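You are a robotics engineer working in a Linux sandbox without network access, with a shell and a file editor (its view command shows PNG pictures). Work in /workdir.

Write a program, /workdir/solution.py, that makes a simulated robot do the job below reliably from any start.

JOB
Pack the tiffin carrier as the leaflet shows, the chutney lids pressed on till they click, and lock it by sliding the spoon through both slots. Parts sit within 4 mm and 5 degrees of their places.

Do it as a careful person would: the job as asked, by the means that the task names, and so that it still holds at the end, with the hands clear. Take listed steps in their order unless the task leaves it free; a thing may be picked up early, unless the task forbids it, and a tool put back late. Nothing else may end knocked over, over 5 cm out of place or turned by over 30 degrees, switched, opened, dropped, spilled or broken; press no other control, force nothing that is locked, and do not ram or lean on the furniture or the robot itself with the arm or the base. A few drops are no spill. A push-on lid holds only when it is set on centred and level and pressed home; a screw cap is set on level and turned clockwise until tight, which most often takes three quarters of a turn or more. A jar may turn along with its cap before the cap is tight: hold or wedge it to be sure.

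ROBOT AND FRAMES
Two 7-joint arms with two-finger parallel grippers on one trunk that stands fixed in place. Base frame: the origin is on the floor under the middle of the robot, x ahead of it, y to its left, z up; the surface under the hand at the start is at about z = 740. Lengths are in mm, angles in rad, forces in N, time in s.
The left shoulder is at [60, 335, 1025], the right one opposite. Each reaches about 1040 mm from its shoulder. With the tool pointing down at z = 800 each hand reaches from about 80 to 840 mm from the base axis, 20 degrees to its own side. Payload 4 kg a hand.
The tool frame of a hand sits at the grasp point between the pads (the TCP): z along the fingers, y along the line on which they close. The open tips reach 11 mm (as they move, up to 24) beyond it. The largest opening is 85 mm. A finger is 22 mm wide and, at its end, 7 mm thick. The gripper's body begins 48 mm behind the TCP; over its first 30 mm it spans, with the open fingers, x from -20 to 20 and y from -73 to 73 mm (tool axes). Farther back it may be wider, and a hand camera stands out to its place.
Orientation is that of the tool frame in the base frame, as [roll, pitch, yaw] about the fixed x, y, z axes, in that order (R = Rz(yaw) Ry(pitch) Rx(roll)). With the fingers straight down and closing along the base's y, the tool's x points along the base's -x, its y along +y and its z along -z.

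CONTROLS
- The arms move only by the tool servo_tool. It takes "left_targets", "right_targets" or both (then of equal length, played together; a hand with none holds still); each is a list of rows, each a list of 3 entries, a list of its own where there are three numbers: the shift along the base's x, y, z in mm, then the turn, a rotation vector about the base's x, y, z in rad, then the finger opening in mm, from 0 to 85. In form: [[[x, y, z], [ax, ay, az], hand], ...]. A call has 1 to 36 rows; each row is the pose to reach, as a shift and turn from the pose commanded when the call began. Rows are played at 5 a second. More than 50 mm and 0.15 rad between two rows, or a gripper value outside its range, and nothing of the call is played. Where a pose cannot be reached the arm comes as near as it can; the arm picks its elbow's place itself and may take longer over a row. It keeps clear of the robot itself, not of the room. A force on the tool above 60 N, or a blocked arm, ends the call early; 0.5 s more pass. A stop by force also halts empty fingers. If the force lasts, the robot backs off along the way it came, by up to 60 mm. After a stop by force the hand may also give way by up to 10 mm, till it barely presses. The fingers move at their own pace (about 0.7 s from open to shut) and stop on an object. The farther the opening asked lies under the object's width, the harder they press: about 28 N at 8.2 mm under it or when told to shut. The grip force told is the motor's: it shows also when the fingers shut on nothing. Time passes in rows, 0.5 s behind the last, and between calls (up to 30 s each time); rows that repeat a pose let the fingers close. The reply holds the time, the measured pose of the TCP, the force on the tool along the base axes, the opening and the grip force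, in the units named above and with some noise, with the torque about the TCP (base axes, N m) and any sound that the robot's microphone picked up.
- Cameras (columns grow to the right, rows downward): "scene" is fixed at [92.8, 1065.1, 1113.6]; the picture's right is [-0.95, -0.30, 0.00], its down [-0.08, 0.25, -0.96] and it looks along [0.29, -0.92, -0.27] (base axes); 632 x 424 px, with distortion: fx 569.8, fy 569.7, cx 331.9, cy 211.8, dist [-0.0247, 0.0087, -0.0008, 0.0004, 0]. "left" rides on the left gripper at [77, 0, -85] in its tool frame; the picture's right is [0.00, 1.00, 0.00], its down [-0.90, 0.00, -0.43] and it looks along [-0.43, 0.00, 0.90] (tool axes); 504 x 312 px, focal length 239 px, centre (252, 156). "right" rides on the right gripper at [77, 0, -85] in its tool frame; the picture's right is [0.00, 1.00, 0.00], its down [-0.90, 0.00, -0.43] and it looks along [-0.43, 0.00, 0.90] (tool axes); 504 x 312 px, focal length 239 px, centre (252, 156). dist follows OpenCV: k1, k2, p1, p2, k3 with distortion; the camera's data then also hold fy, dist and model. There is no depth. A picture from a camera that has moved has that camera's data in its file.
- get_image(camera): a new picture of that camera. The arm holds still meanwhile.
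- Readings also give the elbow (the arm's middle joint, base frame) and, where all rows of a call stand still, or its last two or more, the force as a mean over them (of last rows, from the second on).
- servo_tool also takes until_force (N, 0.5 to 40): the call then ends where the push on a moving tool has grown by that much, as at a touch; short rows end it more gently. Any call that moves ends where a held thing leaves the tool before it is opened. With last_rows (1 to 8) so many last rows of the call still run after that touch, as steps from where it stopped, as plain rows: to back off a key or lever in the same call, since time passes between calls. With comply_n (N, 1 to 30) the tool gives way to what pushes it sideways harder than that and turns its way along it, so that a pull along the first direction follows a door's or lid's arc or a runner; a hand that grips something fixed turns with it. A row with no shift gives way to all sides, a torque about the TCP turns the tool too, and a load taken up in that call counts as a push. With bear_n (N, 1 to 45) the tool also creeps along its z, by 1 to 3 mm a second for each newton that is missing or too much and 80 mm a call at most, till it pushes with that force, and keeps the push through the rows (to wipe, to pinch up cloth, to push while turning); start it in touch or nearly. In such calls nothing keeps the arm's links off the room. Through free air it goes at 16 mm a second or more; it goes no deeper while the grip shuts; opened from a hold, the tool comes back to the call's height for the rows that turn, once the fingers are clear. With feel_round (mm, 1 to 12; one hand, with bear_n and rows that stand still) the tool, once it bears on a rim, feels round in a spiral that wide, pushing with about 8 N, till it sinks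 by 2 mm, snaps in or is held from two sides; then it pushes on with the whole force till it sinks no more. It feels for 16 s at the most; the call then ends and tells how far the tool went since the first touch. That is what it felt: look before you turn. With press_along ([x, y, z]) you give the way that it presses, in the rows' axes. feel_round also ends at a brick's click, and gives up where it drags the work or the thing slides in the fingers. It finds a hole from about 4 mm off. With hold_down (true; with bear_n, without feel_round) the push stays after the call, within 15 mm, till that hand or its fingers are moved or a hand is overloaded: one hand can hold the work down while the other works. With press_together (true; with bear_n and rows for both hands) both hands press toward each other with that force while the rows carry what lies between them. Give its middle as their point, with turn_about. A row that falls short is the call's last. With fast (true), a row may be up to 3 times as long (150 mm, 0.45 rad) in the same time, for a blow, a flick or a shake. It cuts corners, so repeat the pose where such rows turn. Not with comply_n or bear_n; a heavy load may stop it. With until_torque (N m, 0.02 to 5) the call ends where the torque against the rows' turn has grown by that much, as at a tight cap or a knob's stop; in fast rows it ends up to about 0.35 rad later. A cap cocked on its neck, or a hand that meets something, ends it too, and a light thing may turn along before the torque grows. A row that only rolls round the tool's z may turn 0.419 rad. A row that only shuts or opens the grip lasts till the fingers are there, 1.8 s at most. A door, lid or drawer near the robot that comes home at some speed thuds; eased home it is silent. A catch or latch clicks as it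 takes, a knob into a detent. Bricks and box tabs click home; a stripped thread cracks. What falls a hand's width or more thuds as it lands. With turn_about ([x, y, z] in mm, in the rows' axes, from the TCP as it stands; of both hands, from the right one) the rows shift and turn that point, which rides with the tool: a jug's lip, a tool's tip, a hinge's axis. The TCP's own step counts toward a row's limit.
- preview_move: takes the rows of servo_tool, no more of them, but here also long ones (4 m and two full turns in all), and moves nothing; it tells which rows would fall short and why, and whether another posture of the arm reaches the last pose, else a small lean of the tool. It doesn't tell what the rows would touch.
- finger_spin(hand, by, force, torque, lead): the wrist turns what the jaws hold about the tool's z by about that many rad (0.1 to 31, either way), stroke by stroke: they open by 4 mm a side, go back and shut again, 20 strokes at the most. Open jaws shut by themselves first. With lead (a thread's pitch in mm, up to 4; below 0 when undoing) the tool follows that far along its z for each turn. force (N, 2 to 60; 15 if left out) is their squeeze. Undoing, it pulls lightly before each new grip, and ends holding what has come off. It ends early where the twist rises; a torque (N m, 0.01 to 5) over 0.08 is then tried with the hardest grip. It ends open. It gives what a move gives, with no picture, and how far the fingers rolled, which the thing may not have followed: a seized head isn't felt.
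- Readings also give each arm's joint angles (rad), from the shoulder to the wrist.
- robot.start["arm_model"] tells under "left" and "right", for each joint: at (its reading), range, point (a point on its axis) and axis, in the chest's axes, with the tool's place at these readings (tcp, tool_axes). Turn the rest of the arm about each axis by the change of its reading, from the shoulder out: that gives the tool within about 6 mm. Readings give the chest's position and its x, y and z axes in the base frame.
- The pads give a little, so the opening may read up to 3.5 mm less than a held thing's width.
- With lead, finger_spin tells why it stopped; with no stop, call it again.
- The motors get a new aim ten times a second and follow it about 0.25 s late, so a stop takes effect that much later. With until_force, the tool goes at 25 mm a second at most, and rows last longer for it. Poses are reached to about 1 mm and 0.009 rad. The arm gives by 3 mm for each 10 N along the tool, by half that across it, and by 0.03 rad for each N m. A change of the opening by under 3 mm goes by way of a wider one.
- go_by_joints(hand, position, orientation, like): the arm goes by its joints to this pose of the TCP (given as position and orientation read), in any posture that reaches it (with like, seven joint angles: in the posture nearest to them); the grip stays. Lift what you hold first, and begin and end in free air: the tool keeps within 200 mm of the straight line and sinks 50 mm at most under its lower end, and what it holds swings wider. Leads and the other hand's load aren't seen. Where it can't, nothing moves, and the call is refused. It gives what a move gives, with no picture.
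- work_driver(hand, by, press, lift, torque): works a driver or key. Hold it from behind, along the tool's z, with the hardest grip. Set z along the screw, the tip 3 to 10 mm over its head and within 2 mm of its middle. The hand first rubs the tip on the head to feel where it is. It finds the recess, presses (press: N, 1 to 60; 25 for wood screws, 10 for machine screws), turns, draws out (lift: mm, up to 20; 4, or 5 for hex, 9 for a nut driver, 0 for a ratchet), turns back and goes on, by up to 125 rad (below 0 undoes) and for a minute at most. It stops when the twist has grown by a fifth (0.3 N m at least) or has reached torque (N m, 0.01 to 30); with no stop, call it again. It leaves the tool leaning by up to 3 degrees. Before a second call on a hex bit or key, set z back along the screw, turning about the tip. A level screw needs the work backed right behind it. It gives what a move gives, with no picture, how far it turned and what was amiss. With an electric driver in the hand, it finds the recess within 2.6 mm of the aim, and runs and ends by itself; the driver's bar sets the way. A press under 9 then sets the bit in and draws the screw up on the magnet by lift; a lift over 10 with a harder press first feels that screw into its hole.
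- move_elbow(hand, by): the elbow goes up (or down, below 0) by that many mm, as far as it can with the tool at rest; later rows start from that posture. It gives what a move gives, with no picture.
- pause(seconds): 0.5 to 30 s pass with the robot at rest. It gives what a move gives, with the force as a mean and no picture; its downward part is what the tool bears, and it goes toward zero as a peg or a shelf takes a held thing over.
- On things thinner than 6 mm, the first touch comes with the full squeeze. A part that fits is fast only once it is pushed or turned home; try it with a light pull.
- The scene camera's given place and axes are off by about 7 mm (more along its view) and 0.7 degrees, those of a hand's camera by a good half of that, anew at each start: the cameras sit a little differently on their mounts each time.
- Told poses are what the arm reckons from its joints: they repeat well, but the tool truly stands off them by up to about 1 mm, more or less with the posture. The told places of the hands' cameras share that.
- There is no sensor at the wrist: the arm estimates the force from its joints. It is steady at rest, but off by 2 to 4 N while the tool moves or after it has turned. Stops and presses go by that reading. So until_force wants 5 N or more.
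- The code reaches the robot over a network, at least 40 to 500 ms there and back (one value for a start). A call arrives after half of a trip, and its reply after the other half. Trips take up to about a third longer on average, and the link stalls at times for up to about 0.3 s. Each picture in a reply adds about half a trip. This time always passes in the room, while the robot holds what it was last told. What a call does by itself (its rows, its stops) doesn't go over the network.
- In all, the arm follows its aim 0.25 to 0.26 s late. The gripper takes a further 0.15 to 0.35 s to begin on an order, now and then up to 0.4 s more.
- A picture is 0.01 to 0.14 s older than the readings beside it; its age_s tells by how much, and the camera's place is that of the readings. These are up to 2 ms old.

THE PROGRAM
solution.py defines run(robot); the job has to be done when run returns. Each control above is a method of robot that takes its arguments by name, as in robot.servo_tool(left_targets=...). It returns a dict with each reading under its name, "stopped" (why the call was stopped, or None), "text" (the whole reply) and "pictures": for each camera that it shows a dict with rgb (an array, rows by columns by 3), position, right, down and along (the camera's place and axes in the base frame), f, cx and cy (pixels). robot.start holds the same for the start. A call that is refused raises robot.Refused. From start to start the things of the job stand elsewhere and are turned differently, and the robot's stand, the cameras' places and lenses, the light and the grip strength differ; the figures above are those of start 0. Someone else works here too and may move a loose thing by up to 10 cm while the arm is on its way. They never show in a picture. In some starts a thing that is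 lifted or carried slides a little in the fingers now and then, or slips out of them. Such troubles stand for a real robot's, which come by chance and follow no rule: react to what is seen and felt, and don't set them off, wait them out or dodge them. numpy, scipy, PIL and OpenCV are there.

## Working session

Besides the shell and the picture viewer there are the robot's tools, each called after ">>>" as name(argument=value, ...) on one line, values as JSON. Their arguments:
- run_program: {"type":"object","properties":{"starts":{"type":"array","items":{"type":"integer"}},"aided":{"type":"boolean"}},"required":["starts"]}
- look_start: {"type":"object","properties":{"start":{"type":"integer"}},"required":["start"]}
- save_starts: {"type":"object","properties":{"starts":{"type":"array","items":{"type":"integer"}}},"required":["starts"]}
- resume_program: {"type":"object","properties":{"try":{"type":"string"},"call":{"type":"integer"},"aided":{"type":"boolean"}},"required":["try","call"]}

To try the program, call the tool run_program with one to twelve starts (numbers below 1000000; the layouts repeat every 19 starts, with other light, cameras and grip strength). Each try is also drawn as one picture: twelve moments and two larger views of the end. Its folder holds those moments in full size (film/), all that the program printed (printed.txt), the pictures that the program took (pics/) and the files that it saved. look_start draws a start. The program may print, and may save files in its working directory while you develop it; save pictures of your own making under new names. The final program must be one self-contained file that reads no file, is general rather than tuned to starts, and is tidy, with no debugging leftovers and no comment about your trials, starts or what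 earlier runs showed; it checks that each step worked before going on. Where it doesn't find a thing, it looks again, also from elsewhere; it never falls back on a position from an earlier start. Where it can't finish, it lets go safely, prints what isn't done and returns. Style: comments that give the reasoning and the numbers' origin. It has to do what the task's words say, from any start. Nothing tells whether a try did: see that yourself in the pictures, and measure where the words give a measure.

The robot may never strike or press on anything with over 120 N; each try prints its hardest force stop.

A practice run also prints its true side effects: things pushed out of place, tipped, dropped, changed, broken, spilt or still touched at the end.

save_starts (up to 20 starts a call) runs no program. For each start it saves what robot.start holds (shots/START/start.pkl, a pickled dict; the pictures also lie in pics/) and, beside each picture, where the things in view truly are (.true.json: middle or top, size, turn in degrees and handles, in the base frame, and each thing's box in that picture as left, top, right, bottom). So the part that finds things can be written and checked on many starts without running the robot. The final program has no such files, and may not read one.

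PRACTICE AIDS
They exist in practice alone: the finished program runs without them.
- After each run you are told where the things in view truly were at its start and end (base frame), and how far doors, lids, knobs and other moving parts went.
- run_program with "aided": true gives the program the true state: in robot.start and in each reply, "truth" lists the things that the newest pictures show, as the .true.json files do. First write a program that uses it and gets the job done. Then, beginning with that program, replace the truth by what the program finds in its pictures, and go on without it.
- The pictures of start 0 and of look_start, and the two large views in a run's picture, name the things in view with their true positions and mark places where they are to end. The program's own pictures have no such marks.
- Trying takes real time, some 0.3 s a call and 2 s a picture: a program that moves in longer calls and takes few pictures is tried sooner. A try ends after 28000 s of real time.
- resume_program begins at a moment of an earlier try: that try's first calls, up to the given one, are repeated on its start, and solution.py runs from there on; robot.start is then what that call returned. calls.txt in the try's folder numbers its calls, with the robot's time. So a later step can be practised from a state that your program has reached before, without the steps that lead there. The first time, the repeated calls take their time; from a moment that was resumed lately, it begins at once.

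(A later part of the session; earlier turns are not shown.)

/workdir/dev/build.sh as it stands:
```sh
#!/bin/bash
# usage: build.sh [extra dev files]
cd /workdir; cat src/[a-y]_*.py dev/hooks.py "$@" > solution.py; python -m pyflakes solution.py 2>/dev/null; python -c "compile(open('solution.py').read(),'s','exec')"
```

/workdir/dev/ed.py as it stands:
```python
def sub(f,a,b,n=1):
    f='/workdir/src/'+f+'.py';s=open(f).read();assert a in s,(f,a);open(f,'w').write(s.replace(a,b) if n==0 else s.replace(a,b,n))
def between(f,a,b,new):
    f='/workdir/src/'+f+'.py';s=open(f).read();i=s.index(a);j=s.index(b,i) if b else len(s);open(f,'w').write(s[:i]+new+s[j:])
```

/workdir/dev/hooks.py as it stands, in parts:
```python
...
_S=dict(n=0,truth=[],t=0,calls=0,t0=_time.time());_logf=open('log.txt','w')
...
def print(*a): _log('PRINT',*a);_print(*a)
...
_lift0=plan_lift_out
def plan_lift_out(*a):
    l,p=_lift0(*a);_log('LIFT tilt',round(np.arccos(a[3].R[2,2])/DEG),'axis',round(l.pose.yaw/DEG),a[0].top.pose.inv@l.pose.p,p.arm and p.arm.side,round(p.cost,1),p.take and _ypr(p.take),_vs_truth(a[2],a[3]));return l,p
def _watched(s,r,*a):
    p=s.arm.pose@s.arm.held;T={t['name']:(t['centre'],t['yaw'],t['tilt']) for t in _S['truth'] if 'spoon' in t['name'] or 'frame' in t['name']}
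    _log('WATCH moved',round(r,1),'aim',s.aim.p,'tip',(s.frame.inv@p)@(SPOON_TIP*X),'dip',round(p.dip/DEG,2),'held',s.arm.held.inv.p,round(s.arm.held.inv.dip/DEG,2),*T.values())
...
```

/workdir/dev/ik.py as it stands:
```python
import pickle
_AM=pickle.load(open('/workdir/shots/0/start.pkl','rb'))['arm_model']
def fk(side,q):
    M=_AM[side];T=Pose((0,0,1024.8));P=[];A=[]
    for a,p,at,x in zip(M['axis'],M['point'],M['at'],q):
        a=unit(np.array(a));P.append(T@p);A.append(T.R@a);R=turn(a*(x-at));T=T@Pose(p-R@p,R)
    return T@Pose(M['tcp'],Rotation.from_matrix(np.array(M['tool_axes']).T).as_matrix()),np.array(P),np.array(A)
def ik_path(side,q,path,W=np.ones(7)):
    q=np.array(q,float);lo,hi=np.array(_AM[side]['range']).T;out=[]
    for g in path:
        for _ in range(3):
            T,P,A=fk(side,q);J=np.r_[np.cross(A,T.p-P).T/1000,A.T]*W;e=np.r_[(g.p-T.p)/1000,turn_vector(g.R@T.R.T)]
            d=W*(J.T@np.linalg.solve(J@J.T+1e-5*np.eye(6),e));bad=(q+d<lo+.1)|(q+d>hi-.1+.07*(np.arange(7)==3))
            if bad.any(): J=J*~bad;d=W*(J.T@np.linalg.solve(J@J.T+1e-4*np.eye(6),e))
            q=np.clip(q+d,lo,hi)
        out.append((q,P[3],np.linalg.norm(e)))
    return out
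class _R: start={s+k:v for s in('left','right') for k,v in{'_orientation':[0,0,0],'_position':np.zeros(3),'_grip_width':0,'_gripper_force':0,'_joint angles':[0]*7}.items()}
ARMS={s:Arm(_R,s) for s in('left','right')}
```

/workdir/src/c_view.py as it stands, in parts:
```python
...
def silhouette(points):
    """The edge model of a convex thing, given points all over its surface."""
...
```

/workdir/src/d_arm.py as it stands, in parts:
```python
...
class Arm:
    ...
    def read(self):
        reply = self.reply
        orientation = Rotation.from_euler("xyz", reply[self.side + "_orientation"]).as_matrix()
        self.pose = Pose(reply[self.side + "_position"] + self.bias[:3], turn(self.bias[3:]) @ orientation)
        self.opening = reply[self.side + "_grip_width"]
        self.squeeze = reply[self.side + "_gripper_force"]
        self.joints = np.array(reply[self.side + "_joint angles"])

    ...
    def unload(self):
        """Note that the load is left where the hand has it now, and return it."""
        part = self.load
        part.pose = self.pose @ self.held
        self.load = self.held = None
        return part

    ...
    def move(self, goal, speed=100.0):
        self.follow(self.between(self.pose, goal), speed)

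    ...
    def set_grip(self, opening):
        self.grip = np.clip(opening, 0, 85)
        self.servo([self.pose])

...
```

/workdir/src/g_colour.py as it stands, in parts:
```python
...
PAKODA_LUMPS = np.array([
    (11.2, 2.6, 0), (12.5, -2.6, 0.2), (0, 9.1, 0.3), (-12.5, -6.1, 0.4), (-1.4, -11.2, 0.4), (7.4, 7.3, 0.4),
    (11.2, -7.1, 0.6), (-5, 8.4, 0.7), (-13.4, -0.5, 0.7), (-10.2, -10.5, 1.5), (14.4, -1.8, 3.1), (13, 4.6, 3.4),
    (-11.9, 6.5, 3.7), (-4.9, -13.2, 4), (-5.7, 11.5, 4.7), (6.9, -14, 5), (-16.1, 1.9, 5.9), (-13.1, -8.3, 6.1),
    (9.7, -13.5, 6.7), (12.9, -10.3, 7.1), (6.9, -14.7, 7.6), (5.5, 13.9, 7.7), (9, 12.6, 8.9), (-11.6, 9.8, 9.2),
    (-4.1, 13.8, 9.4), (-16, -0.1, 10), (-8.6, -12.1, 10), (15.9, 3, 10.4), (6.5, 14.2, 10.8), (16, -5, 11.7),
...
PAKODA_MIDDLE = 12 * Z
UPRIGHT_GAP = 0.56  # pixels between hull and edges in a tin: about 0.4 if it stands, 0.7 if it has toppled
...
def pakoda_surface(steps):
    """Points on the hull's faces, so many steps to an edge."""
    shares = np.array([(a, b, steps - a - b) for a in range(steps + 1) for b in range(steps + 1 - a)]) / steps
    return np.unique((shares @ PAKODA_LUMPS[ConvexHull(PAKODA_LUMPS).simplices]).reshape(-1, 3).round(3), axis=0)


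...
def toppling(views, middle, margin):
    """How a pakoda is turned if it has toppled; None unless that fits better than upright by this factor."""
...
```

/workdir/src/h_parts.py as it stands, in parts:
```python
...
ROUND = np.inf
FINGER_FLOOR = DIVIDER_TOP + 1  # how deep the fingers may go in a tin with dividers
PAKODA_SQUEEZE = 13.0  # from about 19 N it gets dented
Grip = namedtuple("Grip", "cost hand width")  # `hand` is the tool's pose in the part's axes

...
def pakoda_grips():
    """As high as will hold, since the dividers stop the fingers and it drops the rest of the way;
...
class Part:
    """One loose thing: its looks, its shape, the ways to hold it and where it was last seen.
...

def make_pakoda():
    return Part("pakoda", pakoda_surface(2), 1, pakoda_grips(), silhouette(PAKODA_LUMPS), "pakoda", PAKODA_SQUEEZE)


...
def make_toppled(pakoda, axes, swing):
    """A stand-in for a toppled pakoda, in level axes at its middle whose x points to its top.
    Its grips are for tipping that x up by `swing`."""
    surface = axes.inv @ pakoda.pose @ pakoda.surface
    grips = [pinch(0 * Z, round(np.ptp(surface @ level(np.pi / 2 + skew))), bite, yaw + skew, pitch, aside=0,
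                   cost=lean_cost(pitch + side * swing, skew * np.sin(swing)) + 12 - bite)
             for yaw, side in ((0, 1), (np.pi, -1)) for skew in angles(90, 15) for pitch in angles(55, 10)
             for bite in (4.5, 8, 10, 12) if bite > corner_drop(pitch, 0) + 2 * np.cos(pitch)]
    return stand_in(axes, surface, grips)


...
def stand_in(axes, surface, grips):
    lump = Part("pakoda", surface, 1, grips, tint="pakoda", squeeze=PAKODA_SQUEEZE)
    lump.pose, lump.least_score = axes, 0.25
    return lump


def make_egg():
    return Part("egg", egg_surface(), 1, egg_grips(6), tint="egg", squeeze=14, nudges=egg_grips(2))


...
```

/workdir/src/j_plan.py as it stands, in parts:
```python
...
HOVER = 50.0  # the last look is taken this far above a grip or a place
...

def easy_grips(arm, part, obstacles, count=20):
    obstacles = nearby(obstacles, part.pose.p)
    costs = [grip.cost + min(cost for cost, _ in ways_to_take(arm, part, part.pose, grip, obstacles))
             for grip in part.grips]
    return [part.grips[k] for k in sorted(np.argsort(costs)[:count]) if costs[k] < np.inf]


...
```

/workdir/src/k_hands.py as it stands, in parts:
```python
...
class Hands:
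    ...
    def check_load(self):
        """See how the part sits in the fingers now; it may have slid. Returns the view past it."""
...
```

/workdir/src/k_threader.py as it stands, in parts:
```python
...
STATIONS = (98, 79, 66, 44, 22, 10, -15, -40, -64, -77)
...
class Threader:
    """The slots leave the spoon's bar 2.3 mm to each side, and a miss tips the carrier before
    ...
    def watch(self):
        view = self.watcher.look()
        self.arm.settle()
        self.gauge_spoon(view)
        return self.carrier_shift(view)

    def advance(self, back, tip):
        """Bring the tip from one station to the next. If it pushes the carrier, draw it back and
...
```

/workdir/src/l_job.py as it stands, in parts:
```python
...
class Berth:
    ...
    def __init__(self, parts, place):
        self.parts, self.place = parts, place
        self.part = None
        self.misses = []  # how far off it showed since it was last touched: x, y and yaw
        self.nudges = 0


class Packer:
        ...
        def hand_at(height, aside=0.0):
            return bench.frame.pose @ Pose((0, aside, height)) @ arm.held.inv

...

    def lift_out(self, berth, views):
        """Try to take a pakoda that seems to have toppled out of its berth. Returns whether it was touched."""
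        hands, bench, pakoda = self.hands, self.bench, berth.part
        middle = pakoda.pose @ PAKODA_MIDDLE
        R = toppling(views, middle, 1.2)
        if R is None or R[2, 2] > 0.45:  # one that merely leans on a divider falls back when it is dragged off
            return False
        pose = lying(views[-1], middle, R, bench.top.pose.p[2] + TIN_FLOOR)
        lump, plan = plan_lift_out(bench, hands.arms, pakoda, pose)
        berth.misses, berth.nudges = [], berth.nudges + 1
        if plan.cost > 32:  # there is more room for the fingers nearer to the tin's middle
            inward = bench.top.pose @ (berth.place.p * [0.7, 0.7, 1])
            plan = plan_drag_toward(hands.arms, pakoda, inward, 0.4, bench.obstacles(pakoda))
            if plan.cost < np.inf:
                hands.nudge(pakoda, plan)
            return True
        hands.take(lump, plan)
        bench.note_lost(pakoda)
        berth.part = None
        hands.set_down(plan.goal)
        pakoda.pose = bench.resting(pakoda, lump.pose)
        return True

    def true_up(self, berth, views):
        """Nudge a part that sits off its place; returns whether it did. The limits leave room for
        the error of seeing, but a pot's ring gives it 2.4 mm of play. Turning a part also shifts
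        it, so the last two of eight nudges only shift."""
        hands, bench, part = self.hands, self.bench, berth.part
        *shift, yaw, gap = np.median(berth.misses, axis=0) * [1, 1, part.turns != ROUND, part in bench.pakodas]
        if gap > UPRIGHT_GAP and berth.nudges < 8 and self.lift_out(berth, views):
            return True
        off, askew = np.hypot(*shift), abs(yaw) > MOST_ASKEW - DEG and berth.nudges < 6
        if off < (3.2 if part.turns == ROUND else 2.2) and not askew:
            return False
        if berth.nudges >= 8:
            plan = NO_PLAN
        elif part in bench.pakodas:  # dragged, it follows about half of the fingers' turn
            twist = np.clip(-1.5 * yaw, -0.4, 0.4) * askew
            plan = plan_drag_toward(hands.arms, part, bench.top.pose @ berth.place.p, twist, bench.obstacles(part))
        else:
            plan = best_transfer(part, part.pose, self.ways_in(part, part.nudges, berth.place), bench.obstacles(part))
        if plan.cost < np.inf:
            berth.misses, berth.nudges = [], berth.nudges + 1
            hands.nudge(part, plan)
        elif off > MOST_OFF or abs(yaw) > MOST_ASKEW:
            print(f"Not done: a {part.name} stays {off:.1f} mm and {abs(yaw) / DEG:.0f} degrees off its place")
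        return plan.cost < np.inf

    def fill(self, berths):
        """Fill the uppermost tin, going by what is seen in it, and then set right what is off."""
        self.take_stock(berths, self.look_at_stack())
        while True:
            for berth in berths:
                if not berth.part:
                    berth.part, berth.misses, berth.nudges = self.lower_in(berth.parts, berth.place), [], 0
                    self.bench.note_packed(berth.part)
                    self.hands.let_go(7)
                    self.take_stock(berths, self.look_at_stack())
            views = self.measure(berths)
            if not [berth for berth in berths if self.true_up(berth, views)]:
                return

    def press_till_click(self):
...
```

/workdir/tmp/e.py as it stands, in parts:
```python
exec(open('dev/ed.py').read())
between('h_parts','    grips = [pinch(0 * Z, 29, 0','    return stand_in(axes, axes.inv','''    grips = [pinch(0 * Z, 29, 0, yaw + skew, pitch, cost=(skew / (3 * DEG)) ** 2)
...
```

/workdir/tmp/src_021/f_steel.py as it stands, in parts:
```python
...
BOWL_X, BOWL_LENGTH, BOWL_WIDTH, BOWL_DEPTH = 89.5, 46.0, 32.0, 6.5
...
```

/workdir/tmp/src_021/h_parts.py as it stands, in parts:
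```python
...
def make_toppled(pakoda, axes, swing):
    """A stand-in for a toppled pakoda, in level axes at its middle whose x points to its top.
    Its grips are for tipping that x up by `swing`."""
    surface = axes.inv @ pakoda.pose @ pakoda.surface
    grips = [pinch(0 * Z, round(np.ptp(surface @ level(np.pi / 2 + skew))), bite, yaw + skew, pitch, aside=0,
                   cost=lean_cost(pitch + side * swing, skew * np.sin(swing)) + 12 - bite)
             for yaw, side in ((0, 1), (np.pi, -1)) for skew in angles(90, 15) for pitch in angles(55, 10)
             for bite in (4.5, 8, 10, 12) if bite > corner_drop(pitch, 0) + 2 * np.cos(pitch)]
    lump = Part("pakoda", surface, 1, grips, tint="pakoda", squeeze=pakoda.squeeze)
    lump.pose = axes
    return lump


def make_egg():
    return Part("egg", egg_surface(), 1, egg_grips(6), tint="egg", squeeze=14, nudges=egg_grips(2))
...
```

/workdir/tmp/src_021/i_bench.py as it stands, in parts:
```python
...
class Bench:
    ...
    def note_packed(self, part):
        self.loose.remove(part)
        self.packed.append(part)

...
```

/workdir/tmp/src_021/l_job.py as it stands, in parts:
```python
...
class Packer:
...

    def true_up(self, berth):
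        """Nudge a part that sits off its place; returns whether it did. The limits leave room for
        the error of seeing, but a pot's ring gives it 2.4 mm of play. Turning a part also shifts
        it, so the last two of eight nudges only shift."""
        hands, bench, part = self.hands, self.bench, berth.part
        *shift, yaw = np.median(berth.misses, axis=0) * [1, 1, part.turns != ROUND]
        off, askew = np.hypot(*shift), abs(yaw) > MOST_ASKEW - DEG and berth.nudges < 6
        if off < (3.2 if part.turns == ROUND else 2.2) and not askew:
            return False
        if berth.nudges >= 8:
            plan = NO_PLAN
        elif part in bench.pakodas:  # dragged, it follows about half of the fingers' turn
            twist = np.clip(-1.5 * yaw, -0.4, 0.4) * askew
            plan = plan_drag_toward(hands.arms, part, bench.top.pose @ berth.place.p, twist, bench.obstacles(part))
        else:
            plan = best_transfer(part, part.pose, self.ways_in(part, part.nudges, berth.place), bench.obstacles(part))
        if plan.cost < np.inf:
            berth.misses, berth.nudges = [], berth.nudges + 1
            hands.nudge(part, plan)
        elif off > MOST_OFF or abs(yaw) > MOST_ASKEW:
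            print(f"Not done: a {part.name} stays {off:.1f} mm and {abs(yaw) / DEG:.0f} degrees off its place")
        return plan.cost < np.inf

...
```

```bash
cd /workdir && cp -r src tmp/src_025 && python - <<'E'
exec(open('dev/ed.py').read())
between('l_job','    def lift_out(','    def true_up(','''    def has_toppled(self, berth, views):
        if berth.part not in self.bench.pakodas or np.median(berth.misses, axis=0)[3] < UPRIGHT_GAP:
            return False
        return toppling(views, berth.part.pose @ PAKODA_MIDDLE, 1.2) is not None

''')
sub('l_job','def true_up(self, berth, views):','def true_up(self, berth):')
between('l_job','        *shift, yaw, gap = np.median','        off, askew =','''        *shift, yaw = np.median(berth.misses, axis=0)[:3] * [1, 1, part.turns != ROUND]
''')
sub('l_job','''            if not [berth for berth in berths if self.true_up(berth, views)]:
                return
''','''            if not [berth for berth in berths if self.true_up(berth)]:
                break
        if any(self.has_toppled(berth, views) for berth in berths):
            print("Not done: a pakoda seems to lie toppled between the dividers, where the fingers can't grip it")
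''')
sub('l_job','# how far off it showed since it was last touched: x, y and yaw','# what each look since it was last touched showed: x, y, yaw and the edges\' gap')
between('j_plan','def plan_lift_out(','def easy_grips(','')
between('h_parts','    return stand_in(axes, surface, grips)\n','def make_egg(','''    lump = Part("pakoda", surface, 1, grips, tint="pakoda", squeeze=pakoda.squeeze)
    lump.pose, lump.least_score = axes, 0.25
    return lump


''')
sub('h_parts','PAKODA_SQUEEZE = 13.0  # from about 19 N it gets dented\n','')
sub('h_parts','''def make_pakoda():
    return Part("pakoda", pakoda_surface(2), 1, pakoda_grips(), silhouette(PAKODA_LUMPS), "pakoda", PAKODA_SQUEEZE)''','''def make_pakoda():
    """Food gets less than half the squeeze that steel does, so as not to crush it."""
    return Part("pakoda", pakoda_surface(2), 1, pakoda_grips(), silhouette(PAKODA_LUMPS), "pakoda", 13)''')
s=open('dev/hooks.py').read()
i=s.index('_lift0=');j=s.index('def _watched')
open('dev/hooks.py','w').write(s[:i]+s[j:])
E
sed -n '/def fill/,/def press_till/p' src/l_job.py; dev/build.sh; awk 'length>120' src/*.py; (timeout 300 python dev/mock.py 0 2>&1 | tail -8) & (timeout 300 python dev/mock.py 3 2>&1 | tail -8); wait
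```

```text
    def fill(self, berths):
        """Fill the uppermost tin, going by what is seen in it, and then set right what is off."""
        self.take_stock(berths, self.look_at_stack())
        while True:
            for berth in berths:
                if not berth.part:
                    berth.part, berth.misses, berth.nudges = self.lower_in(berth.parts, berth.place), [], 0
                    self.bench.note_packed(berth.part)
                    self.hands.let_go(7)
                    self.take_stock(berths, self.look_at_stack())
            views = self.measure(berths)
            if not [berth for berth in berths if self.true_up(berth)]:
                break
        if any(self.has_toppled(berth, views) for berth in berths):
            print("Not done: a pakoda seems to lie toppled between the dividers, where the fingers can't grip it")

    def press_till_click(self):
    ~~~~~~~~~~~~~^^^^^^
  File "/workdir/src/k_hands.py", line 136, in inspect
    pose, score = part.sight_leaning(view, pose, score)
                  ~~~~~~~~~~~~~~~~~~^^^^^^^^^^^^^^^^^^^
  File "/workdir/src/h_parts.py", line 133, in sight_leaning
    guesses = [self.refine([view], guess, [3, 3, 8, 0.15, 0.15, 0.03], self.top * Z) for guess, _ in guesses]
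               ~~~~~~~~~~~^^^^^^^^^^^^^^^^^^^^^^^^^^^^^^^^^^^^^^^^^^^^^^^^^^^^^^^^^^
TypeError: <lambda>() takes 4 positional arguments but 5 were given
    ~~~~~~~~~~~~~^^^^^^
  File "/workdir/src/k_hands.py", line 136, in inspect
    pose, score = part.sight_leaning(view, pose, score)
                  ~~~~~~~~~~~~~~~~~~^^^^^^^^^^^^^^^^^^^
  File "/workdir/src/h_parts.py", line 133, in sight_leaning
    guesses = [self.refine([view], guess, [3, 3, 8, 0.15, 0.15, 0.03], self.top * Z) for guess, _ in guesses]
               ~~~~~~~~~~~^^^^^^^^^^^^^^^^^^^^^^^^^^^^^^^^^^^^^^^^^^^^^^^^^^^^^^^^^^
TypeError: <lambda>() takes 4 positional arguments but 5 were given
```

```bash
cd /workdir && cat dev/mock.py && grep -c "lift_out" src/*.py dev/hooks.py
```

```text
# kinematic mock: whole job without vision; reports joint margins, elbow height, troubles
__name__='x';exec(open('/workdir/dev/t13.py').read());exec(open('/workdir/dev/ik.py').read())
class Mock:
    class Refused(Exception): pass
    def __init__(s,P):
        s.P=P;s.q={a.side:a.posture(a.home) for a in P.hands.arms};s.t=0;s.g=dict(left=85,right=85);s.notes=[];s.low=2000;s.q7=0;s.pics=0
        for a in P.hands.arms: s.q[a.side]=ik_path(a.side,s.q[a.side],[a.home])[-1][0]
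    def reply(s,stopped=None):
        r=dict(stopped=stopped,heard='click')
        for k,q in s.q.items():
            T,Pn,_=fk(k,q);r.update({k+'_position':T.p,k+'_orientation':Rotation.from_matrix(T.R).as_euler('xyz'),k+'_grip_width':s.g[k],k+'_gripper_force':0,k+'_joint angles':q,k+'_elbow':Pn[3],k+'_wrist_force':[0,0,0]})
        return r
    def where(s): return '/'.join(f.name for f in __import__('traceback').extract_stack()[4:-3] if f.name not in('follow','servo','attempt','pack'))
    def servo_tool(s,**k):
        for side in s.q:
            if side+'_targets' in k:
                rows=k[side+'_targets'];T=fk(side,s.q[side])[0];path=[Pose(T.p+p,turn(w)@T.R) for p,w,g in rows]
                assert len(rows)<=36
                for a,b in zip([T]+path,path): assert np.linalg.norm(a.p-b.p)<50 and np.linalg.norm(turn_vector(a.R@b.R.T))<.15,s.where()
                o=ik_path(side,s.q[side],path);s.q[side]=o[-1][0];s.g[side]=rows[-1][2];s.t+=.2*len(rows)+.9
                low=min(e[2] for _,e,_ in o);q7=max(abs(q[6]) for q,_,_ in o);q4=min(q[3] for q,_,_ in o);q6=max(abs(q[5]) for q,_,_ in o);q5=max(abs(q[4]) for q,_,_ in o);err=max(e for _,_,e in o)
                def body(k,q):
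                    T,Pn,_=fk(k,q);return np.concatenate([np.linspace(Pn[1],Pn[3],10),np.linspace(Pn[3],Pn[5],10),np.linspace(Pn[5],T.p,10)])
                other=[k for k in s.q if k!=side][0];ob=np.r_[body(other,s.q[other]),np.linspace([-66,0,900],[-66,0,1700],20)];gap=min(np.linalg.norm(body(side,q)[:,None]-ob,axis=2).min() for q,_,_ in o[::-4])
                if gap<150: s.notes.append(f'  GAP {gap:.0f} {s.where()}')
                s.low=min(s.low,low);s.q7=max(s.q7,q7)
                if low<1120 or q7>2.9 or err>.004 or q4<.2 or q6>1.93 or q5>2.5: s.notes.append(f'  {side} low{low:.0f} q7 {q7:.2f} q4 {q4:.2f} q5 {q5:.1f} q6 {q6:.2f} err {err*1000:.0f} {T.p.round()}>{path[-1].p.round()} {s.where()}')
        return s.reply()
    def pause(s,seconds): s.t+=seconds+.5;return s.reply()
    def go_by_joints(s,hand,position,orientation,like):
        s.q[hand]=ik_path(hand,like,[Pose(position,Rotation.from_euler('xyz',orientation).as_matrix())])[-1][0];s.t+=4;return s.reply()
    def move_elbow(s,hand,by):
        q=s.q[hand];T=fk(hand,q)[0];s.t+=2.5
        for _ in range(60):
            _,Pn,A=fk(hand,q);n=np.linalg.svd(np.r_[np.cross(A,T.p-Pn).T/1000,A.T])[2][-1]*.05
            c=max((q+n,q-n),key=lambda c:fk(hand,c)[1][3][2])
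            if fk(hand,c)[1][3][2]<=Pn[3][2] or abs(c[6])>2.9: break
            q=ik_path(hand,c,[T])[-1][0]
        s.q[hand]=q;return s.reply()
    def get_image(s,camera):
        C=fk(camera,s.q[camera])[0]@MOUNT;s.t+=1.5;s.pics+=1
        return dict(pictures={camera:dict(rgb=np.zeros((312,504,3)),f=239,cx=252,cy=156,position=C.p,right=C.R[:,0],down=C.R[:,1],along=C.R[:,2])})
rng=np.random.default_rng(0)
Part.sight=lambda s,v,g,*a,**k:(g,.9);Part.sight_held=lambda s,v,g:(g,.9);Part.refine=lambda s,v,g,k:(g,.9);Part.colouring=lambda *a:1
search_edges=lambda v,m,g,*a,**k:(g,.9);fit_edges=lambda v,m,g,*a,**k:g;View.tinted=lambda s,t:s
Threader.carrier_shift=lambda *a:0;Threader.gauge_spoon=lambda *a:True
def _close(s,w,f): s.set_grip(w);s.shut=w;s.robot.t+=2
Arm.close_on=_close;Arm.is_holding=lambda s:s.grip==getattr(s,'shut',0)
Bench.note_all=lambda *a:None;toppling=lambda *a:None;Arm.touch_down=lambda *a:True
_plan0=plan_move
def plan_move(*a):
    p,d=_plan0(*a);PL.append(f"{a[1].name[:3]}{p.arm and p.arm.side[0].upper()}{p.cost:.0f}{'' if d else '*'}");return p,d
if os.environ.get('EXTRA'): exec(open(os.environ['EXTRA']).read())
for s in map(int,sys.argv[1:]):
    t0=time.time();P=packer(s);M=Mock(P);P.troubles=(Trouble,Mock.Refused);PL=[]
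    for a in P.hands.arms: a.robot=M;a.strength=30;a.take_in(M.reply())
    P.pack();print(s,f'sim {M.t:.0f} pics {M.pics} low {M.low:.0f} q7 {M.q7:.2f}',*PL,f'({time.time()-t0:.0f}s)');[print(n[:170]) for n in M.notes[:4]];sys.stdout.flush()
src/a_head.py:0
src/b_shapes.py:0
src/c_view.py:0
src/d_arm.py:0
src/e_calibrate.py:0
src/f_steel.py:0
src/g_colour.py:0
src/h_parts.py:0
src/i_bench.py:0
src/j_plan.py:0
src/k_hands.py:0
src/k_threader.py:0
src/l_job.py:0
dev/hooks.py:0
```

```bash
cd /workdir && sed -i 's/Part.refine=lambda s,v,g,k:(g,.9)/Part.refine=lambda s,v,g,*k:(g,.9);edge_gap=lambda *a:.4/' dev/mock.py && ( (timeout 300 python dev/mock.py 0 2>&1 | tail -8) & (timeout 300 python dev/mock.py 3 2>&1 | tail -8); wait ); dev/build.sh; tail -5 solution.py
```

```text
3 sim 1635 pics 130 low 1201 q7 2.70 redL2 pakL24 pakR25 pakL27 pakL0* pakL24 pakR4* pakL14 pakL5* pakL14 yelL0 eggL10 eggR0* eggL7 greL0 greL2 redL2 greL4 redL2 tifL0 spoR6 (50s)
  GAP 147 thread/advance/feel_to
  GAP 144 thread/feel_to
  GAP 144 thread/set_grip
0 sim 1637 pics 128 low 1230 q7 2.82 redL2 pakL25 pakR25 pakR25 pakL3* pakR25 pakR14 pakL27 pakL16 yelL0 eggR1* eggL6 eggR8 greL0 greL3 redL3 greR2 redL2 tifL0 spoR22 (57s)
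  GAP 112 travel
  GAP 113 thread/move
  GAP 114 thread/advance/feel_to
  GAP 118 thread/advance/feel_to
def run(robot):
    try: _main(_Robot(robot))
    except Exception: _log(_tb.format_exc());_print(_tb.format_exc()[-300:])
    _print('sim',_S['t'],'real',round(_time.time()-_S['t0']),'pics',_S['n'])
_main=_run0
```

```bash
cd /workdir && cat src/k_threader.py
```

```text
# ---------------------------------------------------------------- threading the spoon

TIP_HOME = -92.5  # where the leaflet shows the spoon's tip, along the frame's x
# Where the tip halts on its way: before and behind each slot and the edge of the lid's knob, and between.
STATIONS = (98, 79, 66, 44, 22, 10, -15, -40, -64, -77)


def spoon_at(tip):
    """The spoon's pose in the frame, on the slots' axis with its tip at this x."""
    return Pose((tip - SPOON_TIP, 0, SLOT_Z))


def swing(y, z):
    """A turn about the first slot, in the frame's axes, that shifts the spoon so far at the second."""
    return Pose().nudged(np.array([0, 0, 0, 0, z, -y]) / (2 * UPRIGHT_IN), np.array([UPRIGHT_IN, 0, SLOT_Z]))


class Threader:
    """The slots leave the spoon's bar 2.3 mm to each side, and a miss tips the carrier before
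    it is felt. So the holding hand's camera sets the spoon straight from above, and the other
    hand's camera sets its height from the side and sees whether the carrier stays put."""

    def __init__(self, hands):
        self.hands, self.bench, self.arm = hands, hands.bench, hands.arm
        self.watcher = next(arm for arm in hands.arms if arm is not hands.arm)
        self.frame = self.bench.frame.pose
        self.carrier = closed_carrier_model(self.frame.inv @ self.bench.cover.pose)
        self.backdrop = None  # the watcher's view without the spoon
        self.band, self.sag = 0.0, Pose()  # where the bar shows, and how far that is from where it was gripped
        self.aim = Pose()  # a correction to the slots' axis, found by trying
        self.pushed = 0.0  # how far the carrier's top has moved along its x

    def hand_at(self, tip):
        return self.frame @ self.aim @ spoon_at(tip + self.pushed) @ self.arm.held.inv

    def post_watch(self):
        """Post the other hand beside the carrier. Its camera may look below the slots, which lets
        the hand hang more upright, as long as the spoon's way stays in the picture, off the fingers."""
        def shows_way(hand):
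            x, y, z = ((hand @ MOUNT).inv @ self.frame @ [(-85, 0, SLOT_Z), (200, 0, SLOT_Z)]).T
            return (abs(x) < 0.92 * z).all() and (abs(y / z + 0.22) < 0.35).all()

        swept = np.concatenate([self.hand_at(tip) @ hand_points(40.0) for tip in STATIONS])
        point = self.frame @ (20, 0, SLOT_Z)
        eyes = [(abs(abs(bearing) - 105) / 8 + rise / 8 + way / 15,
                 point + way * level(self.frame.yaw + bearing * DEG) + rise * Z)
                for bearing in (*range(-145, -70, 10), *range(75, 150, 10))
                for way in (190, 215, 240) for rise in (45, 80, 115)]
        stations = [(cost, hand) for cost, eye in eyes for below in (0, 70, 150)
                    for hand in aimed(eye, point - below * Z) if hand.tilt < 58 * DEG and shows_way(hand)]
        hand = self.hands.viewpoint([self.watcher], stations, swept)[1]
        self.watcher.set_grip(85)
        self.hands.travel(hand, arm=self.watcher)
        self.watcher.settle()
        view = self.backdrop = self.watcher.look()
        guess = search_edges([view], self.carrier, self.frame, 8, 1.0)[0]
        seen = fit_edges([view], self.carrier, guess, [3, 3, 3, 0.002, 0.002, 0.002])
        view.camera = self.frame @ seen.inv @ view.camera  # as the holding arm reckons

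    def carrier_shift(self, view):
        """How far along its x the carrier's edges lie from where they do in the backdrop."""
        backdrop, shifts = self.backdrop, np.arange(-25, 8, 0.25)
        points = self.carrier(self.frame.inv @ backdrop.camera.p)[:, 0]
        was = sample(backdrop.edge_map(0.7), backdrop.project(self.frame @ points))
        now = sample(view.edge_map(0.7), backdrop.project(self.frame @ (points + shifts[:, None, None] * X)))
        return shifts[np.linalg.norm(now - was, axis=2).sum(1).argmin()]

    def gauge_spoon(self, view):
        """Measure the height and the droop of the bar: it is the band that differs from the backdrop.
        Steel shows faintly before steel, so the looks are added up, the older ones fading."""
        arm, backdrop = self.arm, self.backdrop
        spoon = arm.pose @ arm.held @ self.sag.inv
        eye = spoon.inv @ backdrop.camera.p
        half = BAR_HALF_HEIGHT + BAR_HALF_WIDTH * eye[2] / abs(eye[1])
        exposure = np.median((backdrop.rgb + 1) / (view.rgb + 1), axis=(0, 1))
        change = np.linalg.norm(cv2.GaussianBlur(view.rgb * exposure - backdrop.rgb, (0, 0), 0.6), axis=2)
        xs, zs = np.arange(SPOON_TIP + 8, 40), np.arange(-60, 30, 0.25)
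        strip = sample(change, backdrop.project(spoon @ (xs[:, None, None] * X + zs[:, None] * Z)))
        strip /= cv2.dilate(strip, np.ones((1, 17))) + 12  # faint and strong contrast count alike
        inside, around = (cv2.blur(strip, (2 * round(4 * reach) + 1, 1)) for reach in (half, half + 2))
        self.band = 0.8 * self.band + inside - around
        rises, slopes = np.meshgrid(np.arange(-12, 8, 0.25), np.arange(-0.08, 0.25, 0.002))
        cells = (rises[..., None] + slopes[..., None] * (xs - xs[-1]) - zs[0]) * 4
        scores = sample(self.band, np.stack(np.broadcast_arrays(cells, xs - xs[0]), -1)).mean(2)
        best = scores.argmax()
        if scores.max() < 0.03:
            raise Trouble("the spoon can't be made out from the side")
        self.sag = Pose.flat((xs[-1], 0, rises.flat[best]), 0, -np.arctan(slopes.flat[best])) @ Pose(-xs[-1] * X)
        arm.held = arm.pose.inv @ spoon @ self.sag

    def watch(self):
        view = self.watcher.look()
        self.arm.settle()
        self.gauge_spoon(view)
        return self.carrier_shift(view)

    def advance(self, back, tip):
        """Bring the tip from one station to the next. If it pushes the carrier, draw it back and
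        try it a little to the side; once through the first slot, by turning it about that."""
        arm, aim = self.arm, self.aim
        for y, z in ((0, 0), (0, -1.5), (0, 1.5), (2.5, 0), (-2.5, 0), (0, -3), (0, 3)):
            self.aim = aim @ (Pose((0, y, z)) if back > UPRIGHT_OUT else swing(y, z))
            arm.feel_to(self.hand_at(back))
            left = arm.feel_to(self.hand_at(tip))
            if self.watch() > self.pushed - 2 and left < 2:
                return
            arm.feel_to(self.hand_at(back + 3))
            self.pushed = self.watch()
        raise Trouble("the spoon's tip does not find the slot")

    def thread(self):
        arm = self.arm
        arm.move(self.hand_at(STATIONS[0]))
        try:
            self.watch()
            self.hands.check_load()
            for back, tip in zip(STATIONS, STATIONS[1:]):
                self.advance(back, tip)
            # On as far as the pads allow, 3 mm short of the upright.
            pads = arm.held.inv @ hand_points(arm.opening)
            arm.feel_to(self.hand_at(UPRIGHT_OUT + 3 + SPOON_TIP - pads[pads[:, 2] < 25, 0].min()))
        except Trouble:
            if arm.load:
                arm.feel_to(self.hand_at(STATIONS[0]))
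            raise
        self.bench.note_packed(arm.unload())
        arm.set_grip(BOWL_WIDTH + 12)
        arm.move(arm.pose + self.frame.R @ (30 * X) + HOVER * Z, 60)
```

```bash
cd /workdir && cat > dev/x11.py <<'E'
_thread0=Threader.thread
def _thread(self):
    if _S['n']%3: return _thread0(self)
    print('SHORT (practice: spoon let go before the far slot)')
    arm=self.arm;arm.move(self.hand_at(STATIONS[0]));self.watch();self.hands.check_load()
    for back,tip in zip(STATIONS,STATIONS[1:-1]): self.advance(back,tip)
    self.bench.note_packed(arm.unload());arm.set_grip(BOWL_WIDTH+12);arm.move(arm.pose+self.frame.R@(30*X)+HOVER*Z,60)
Threader.thread=_thread
E
dev/build.sh dev/x11.py; rm -rf tmp/src_026; cp -r src tmp/src_026
```

```text
(no output)
```

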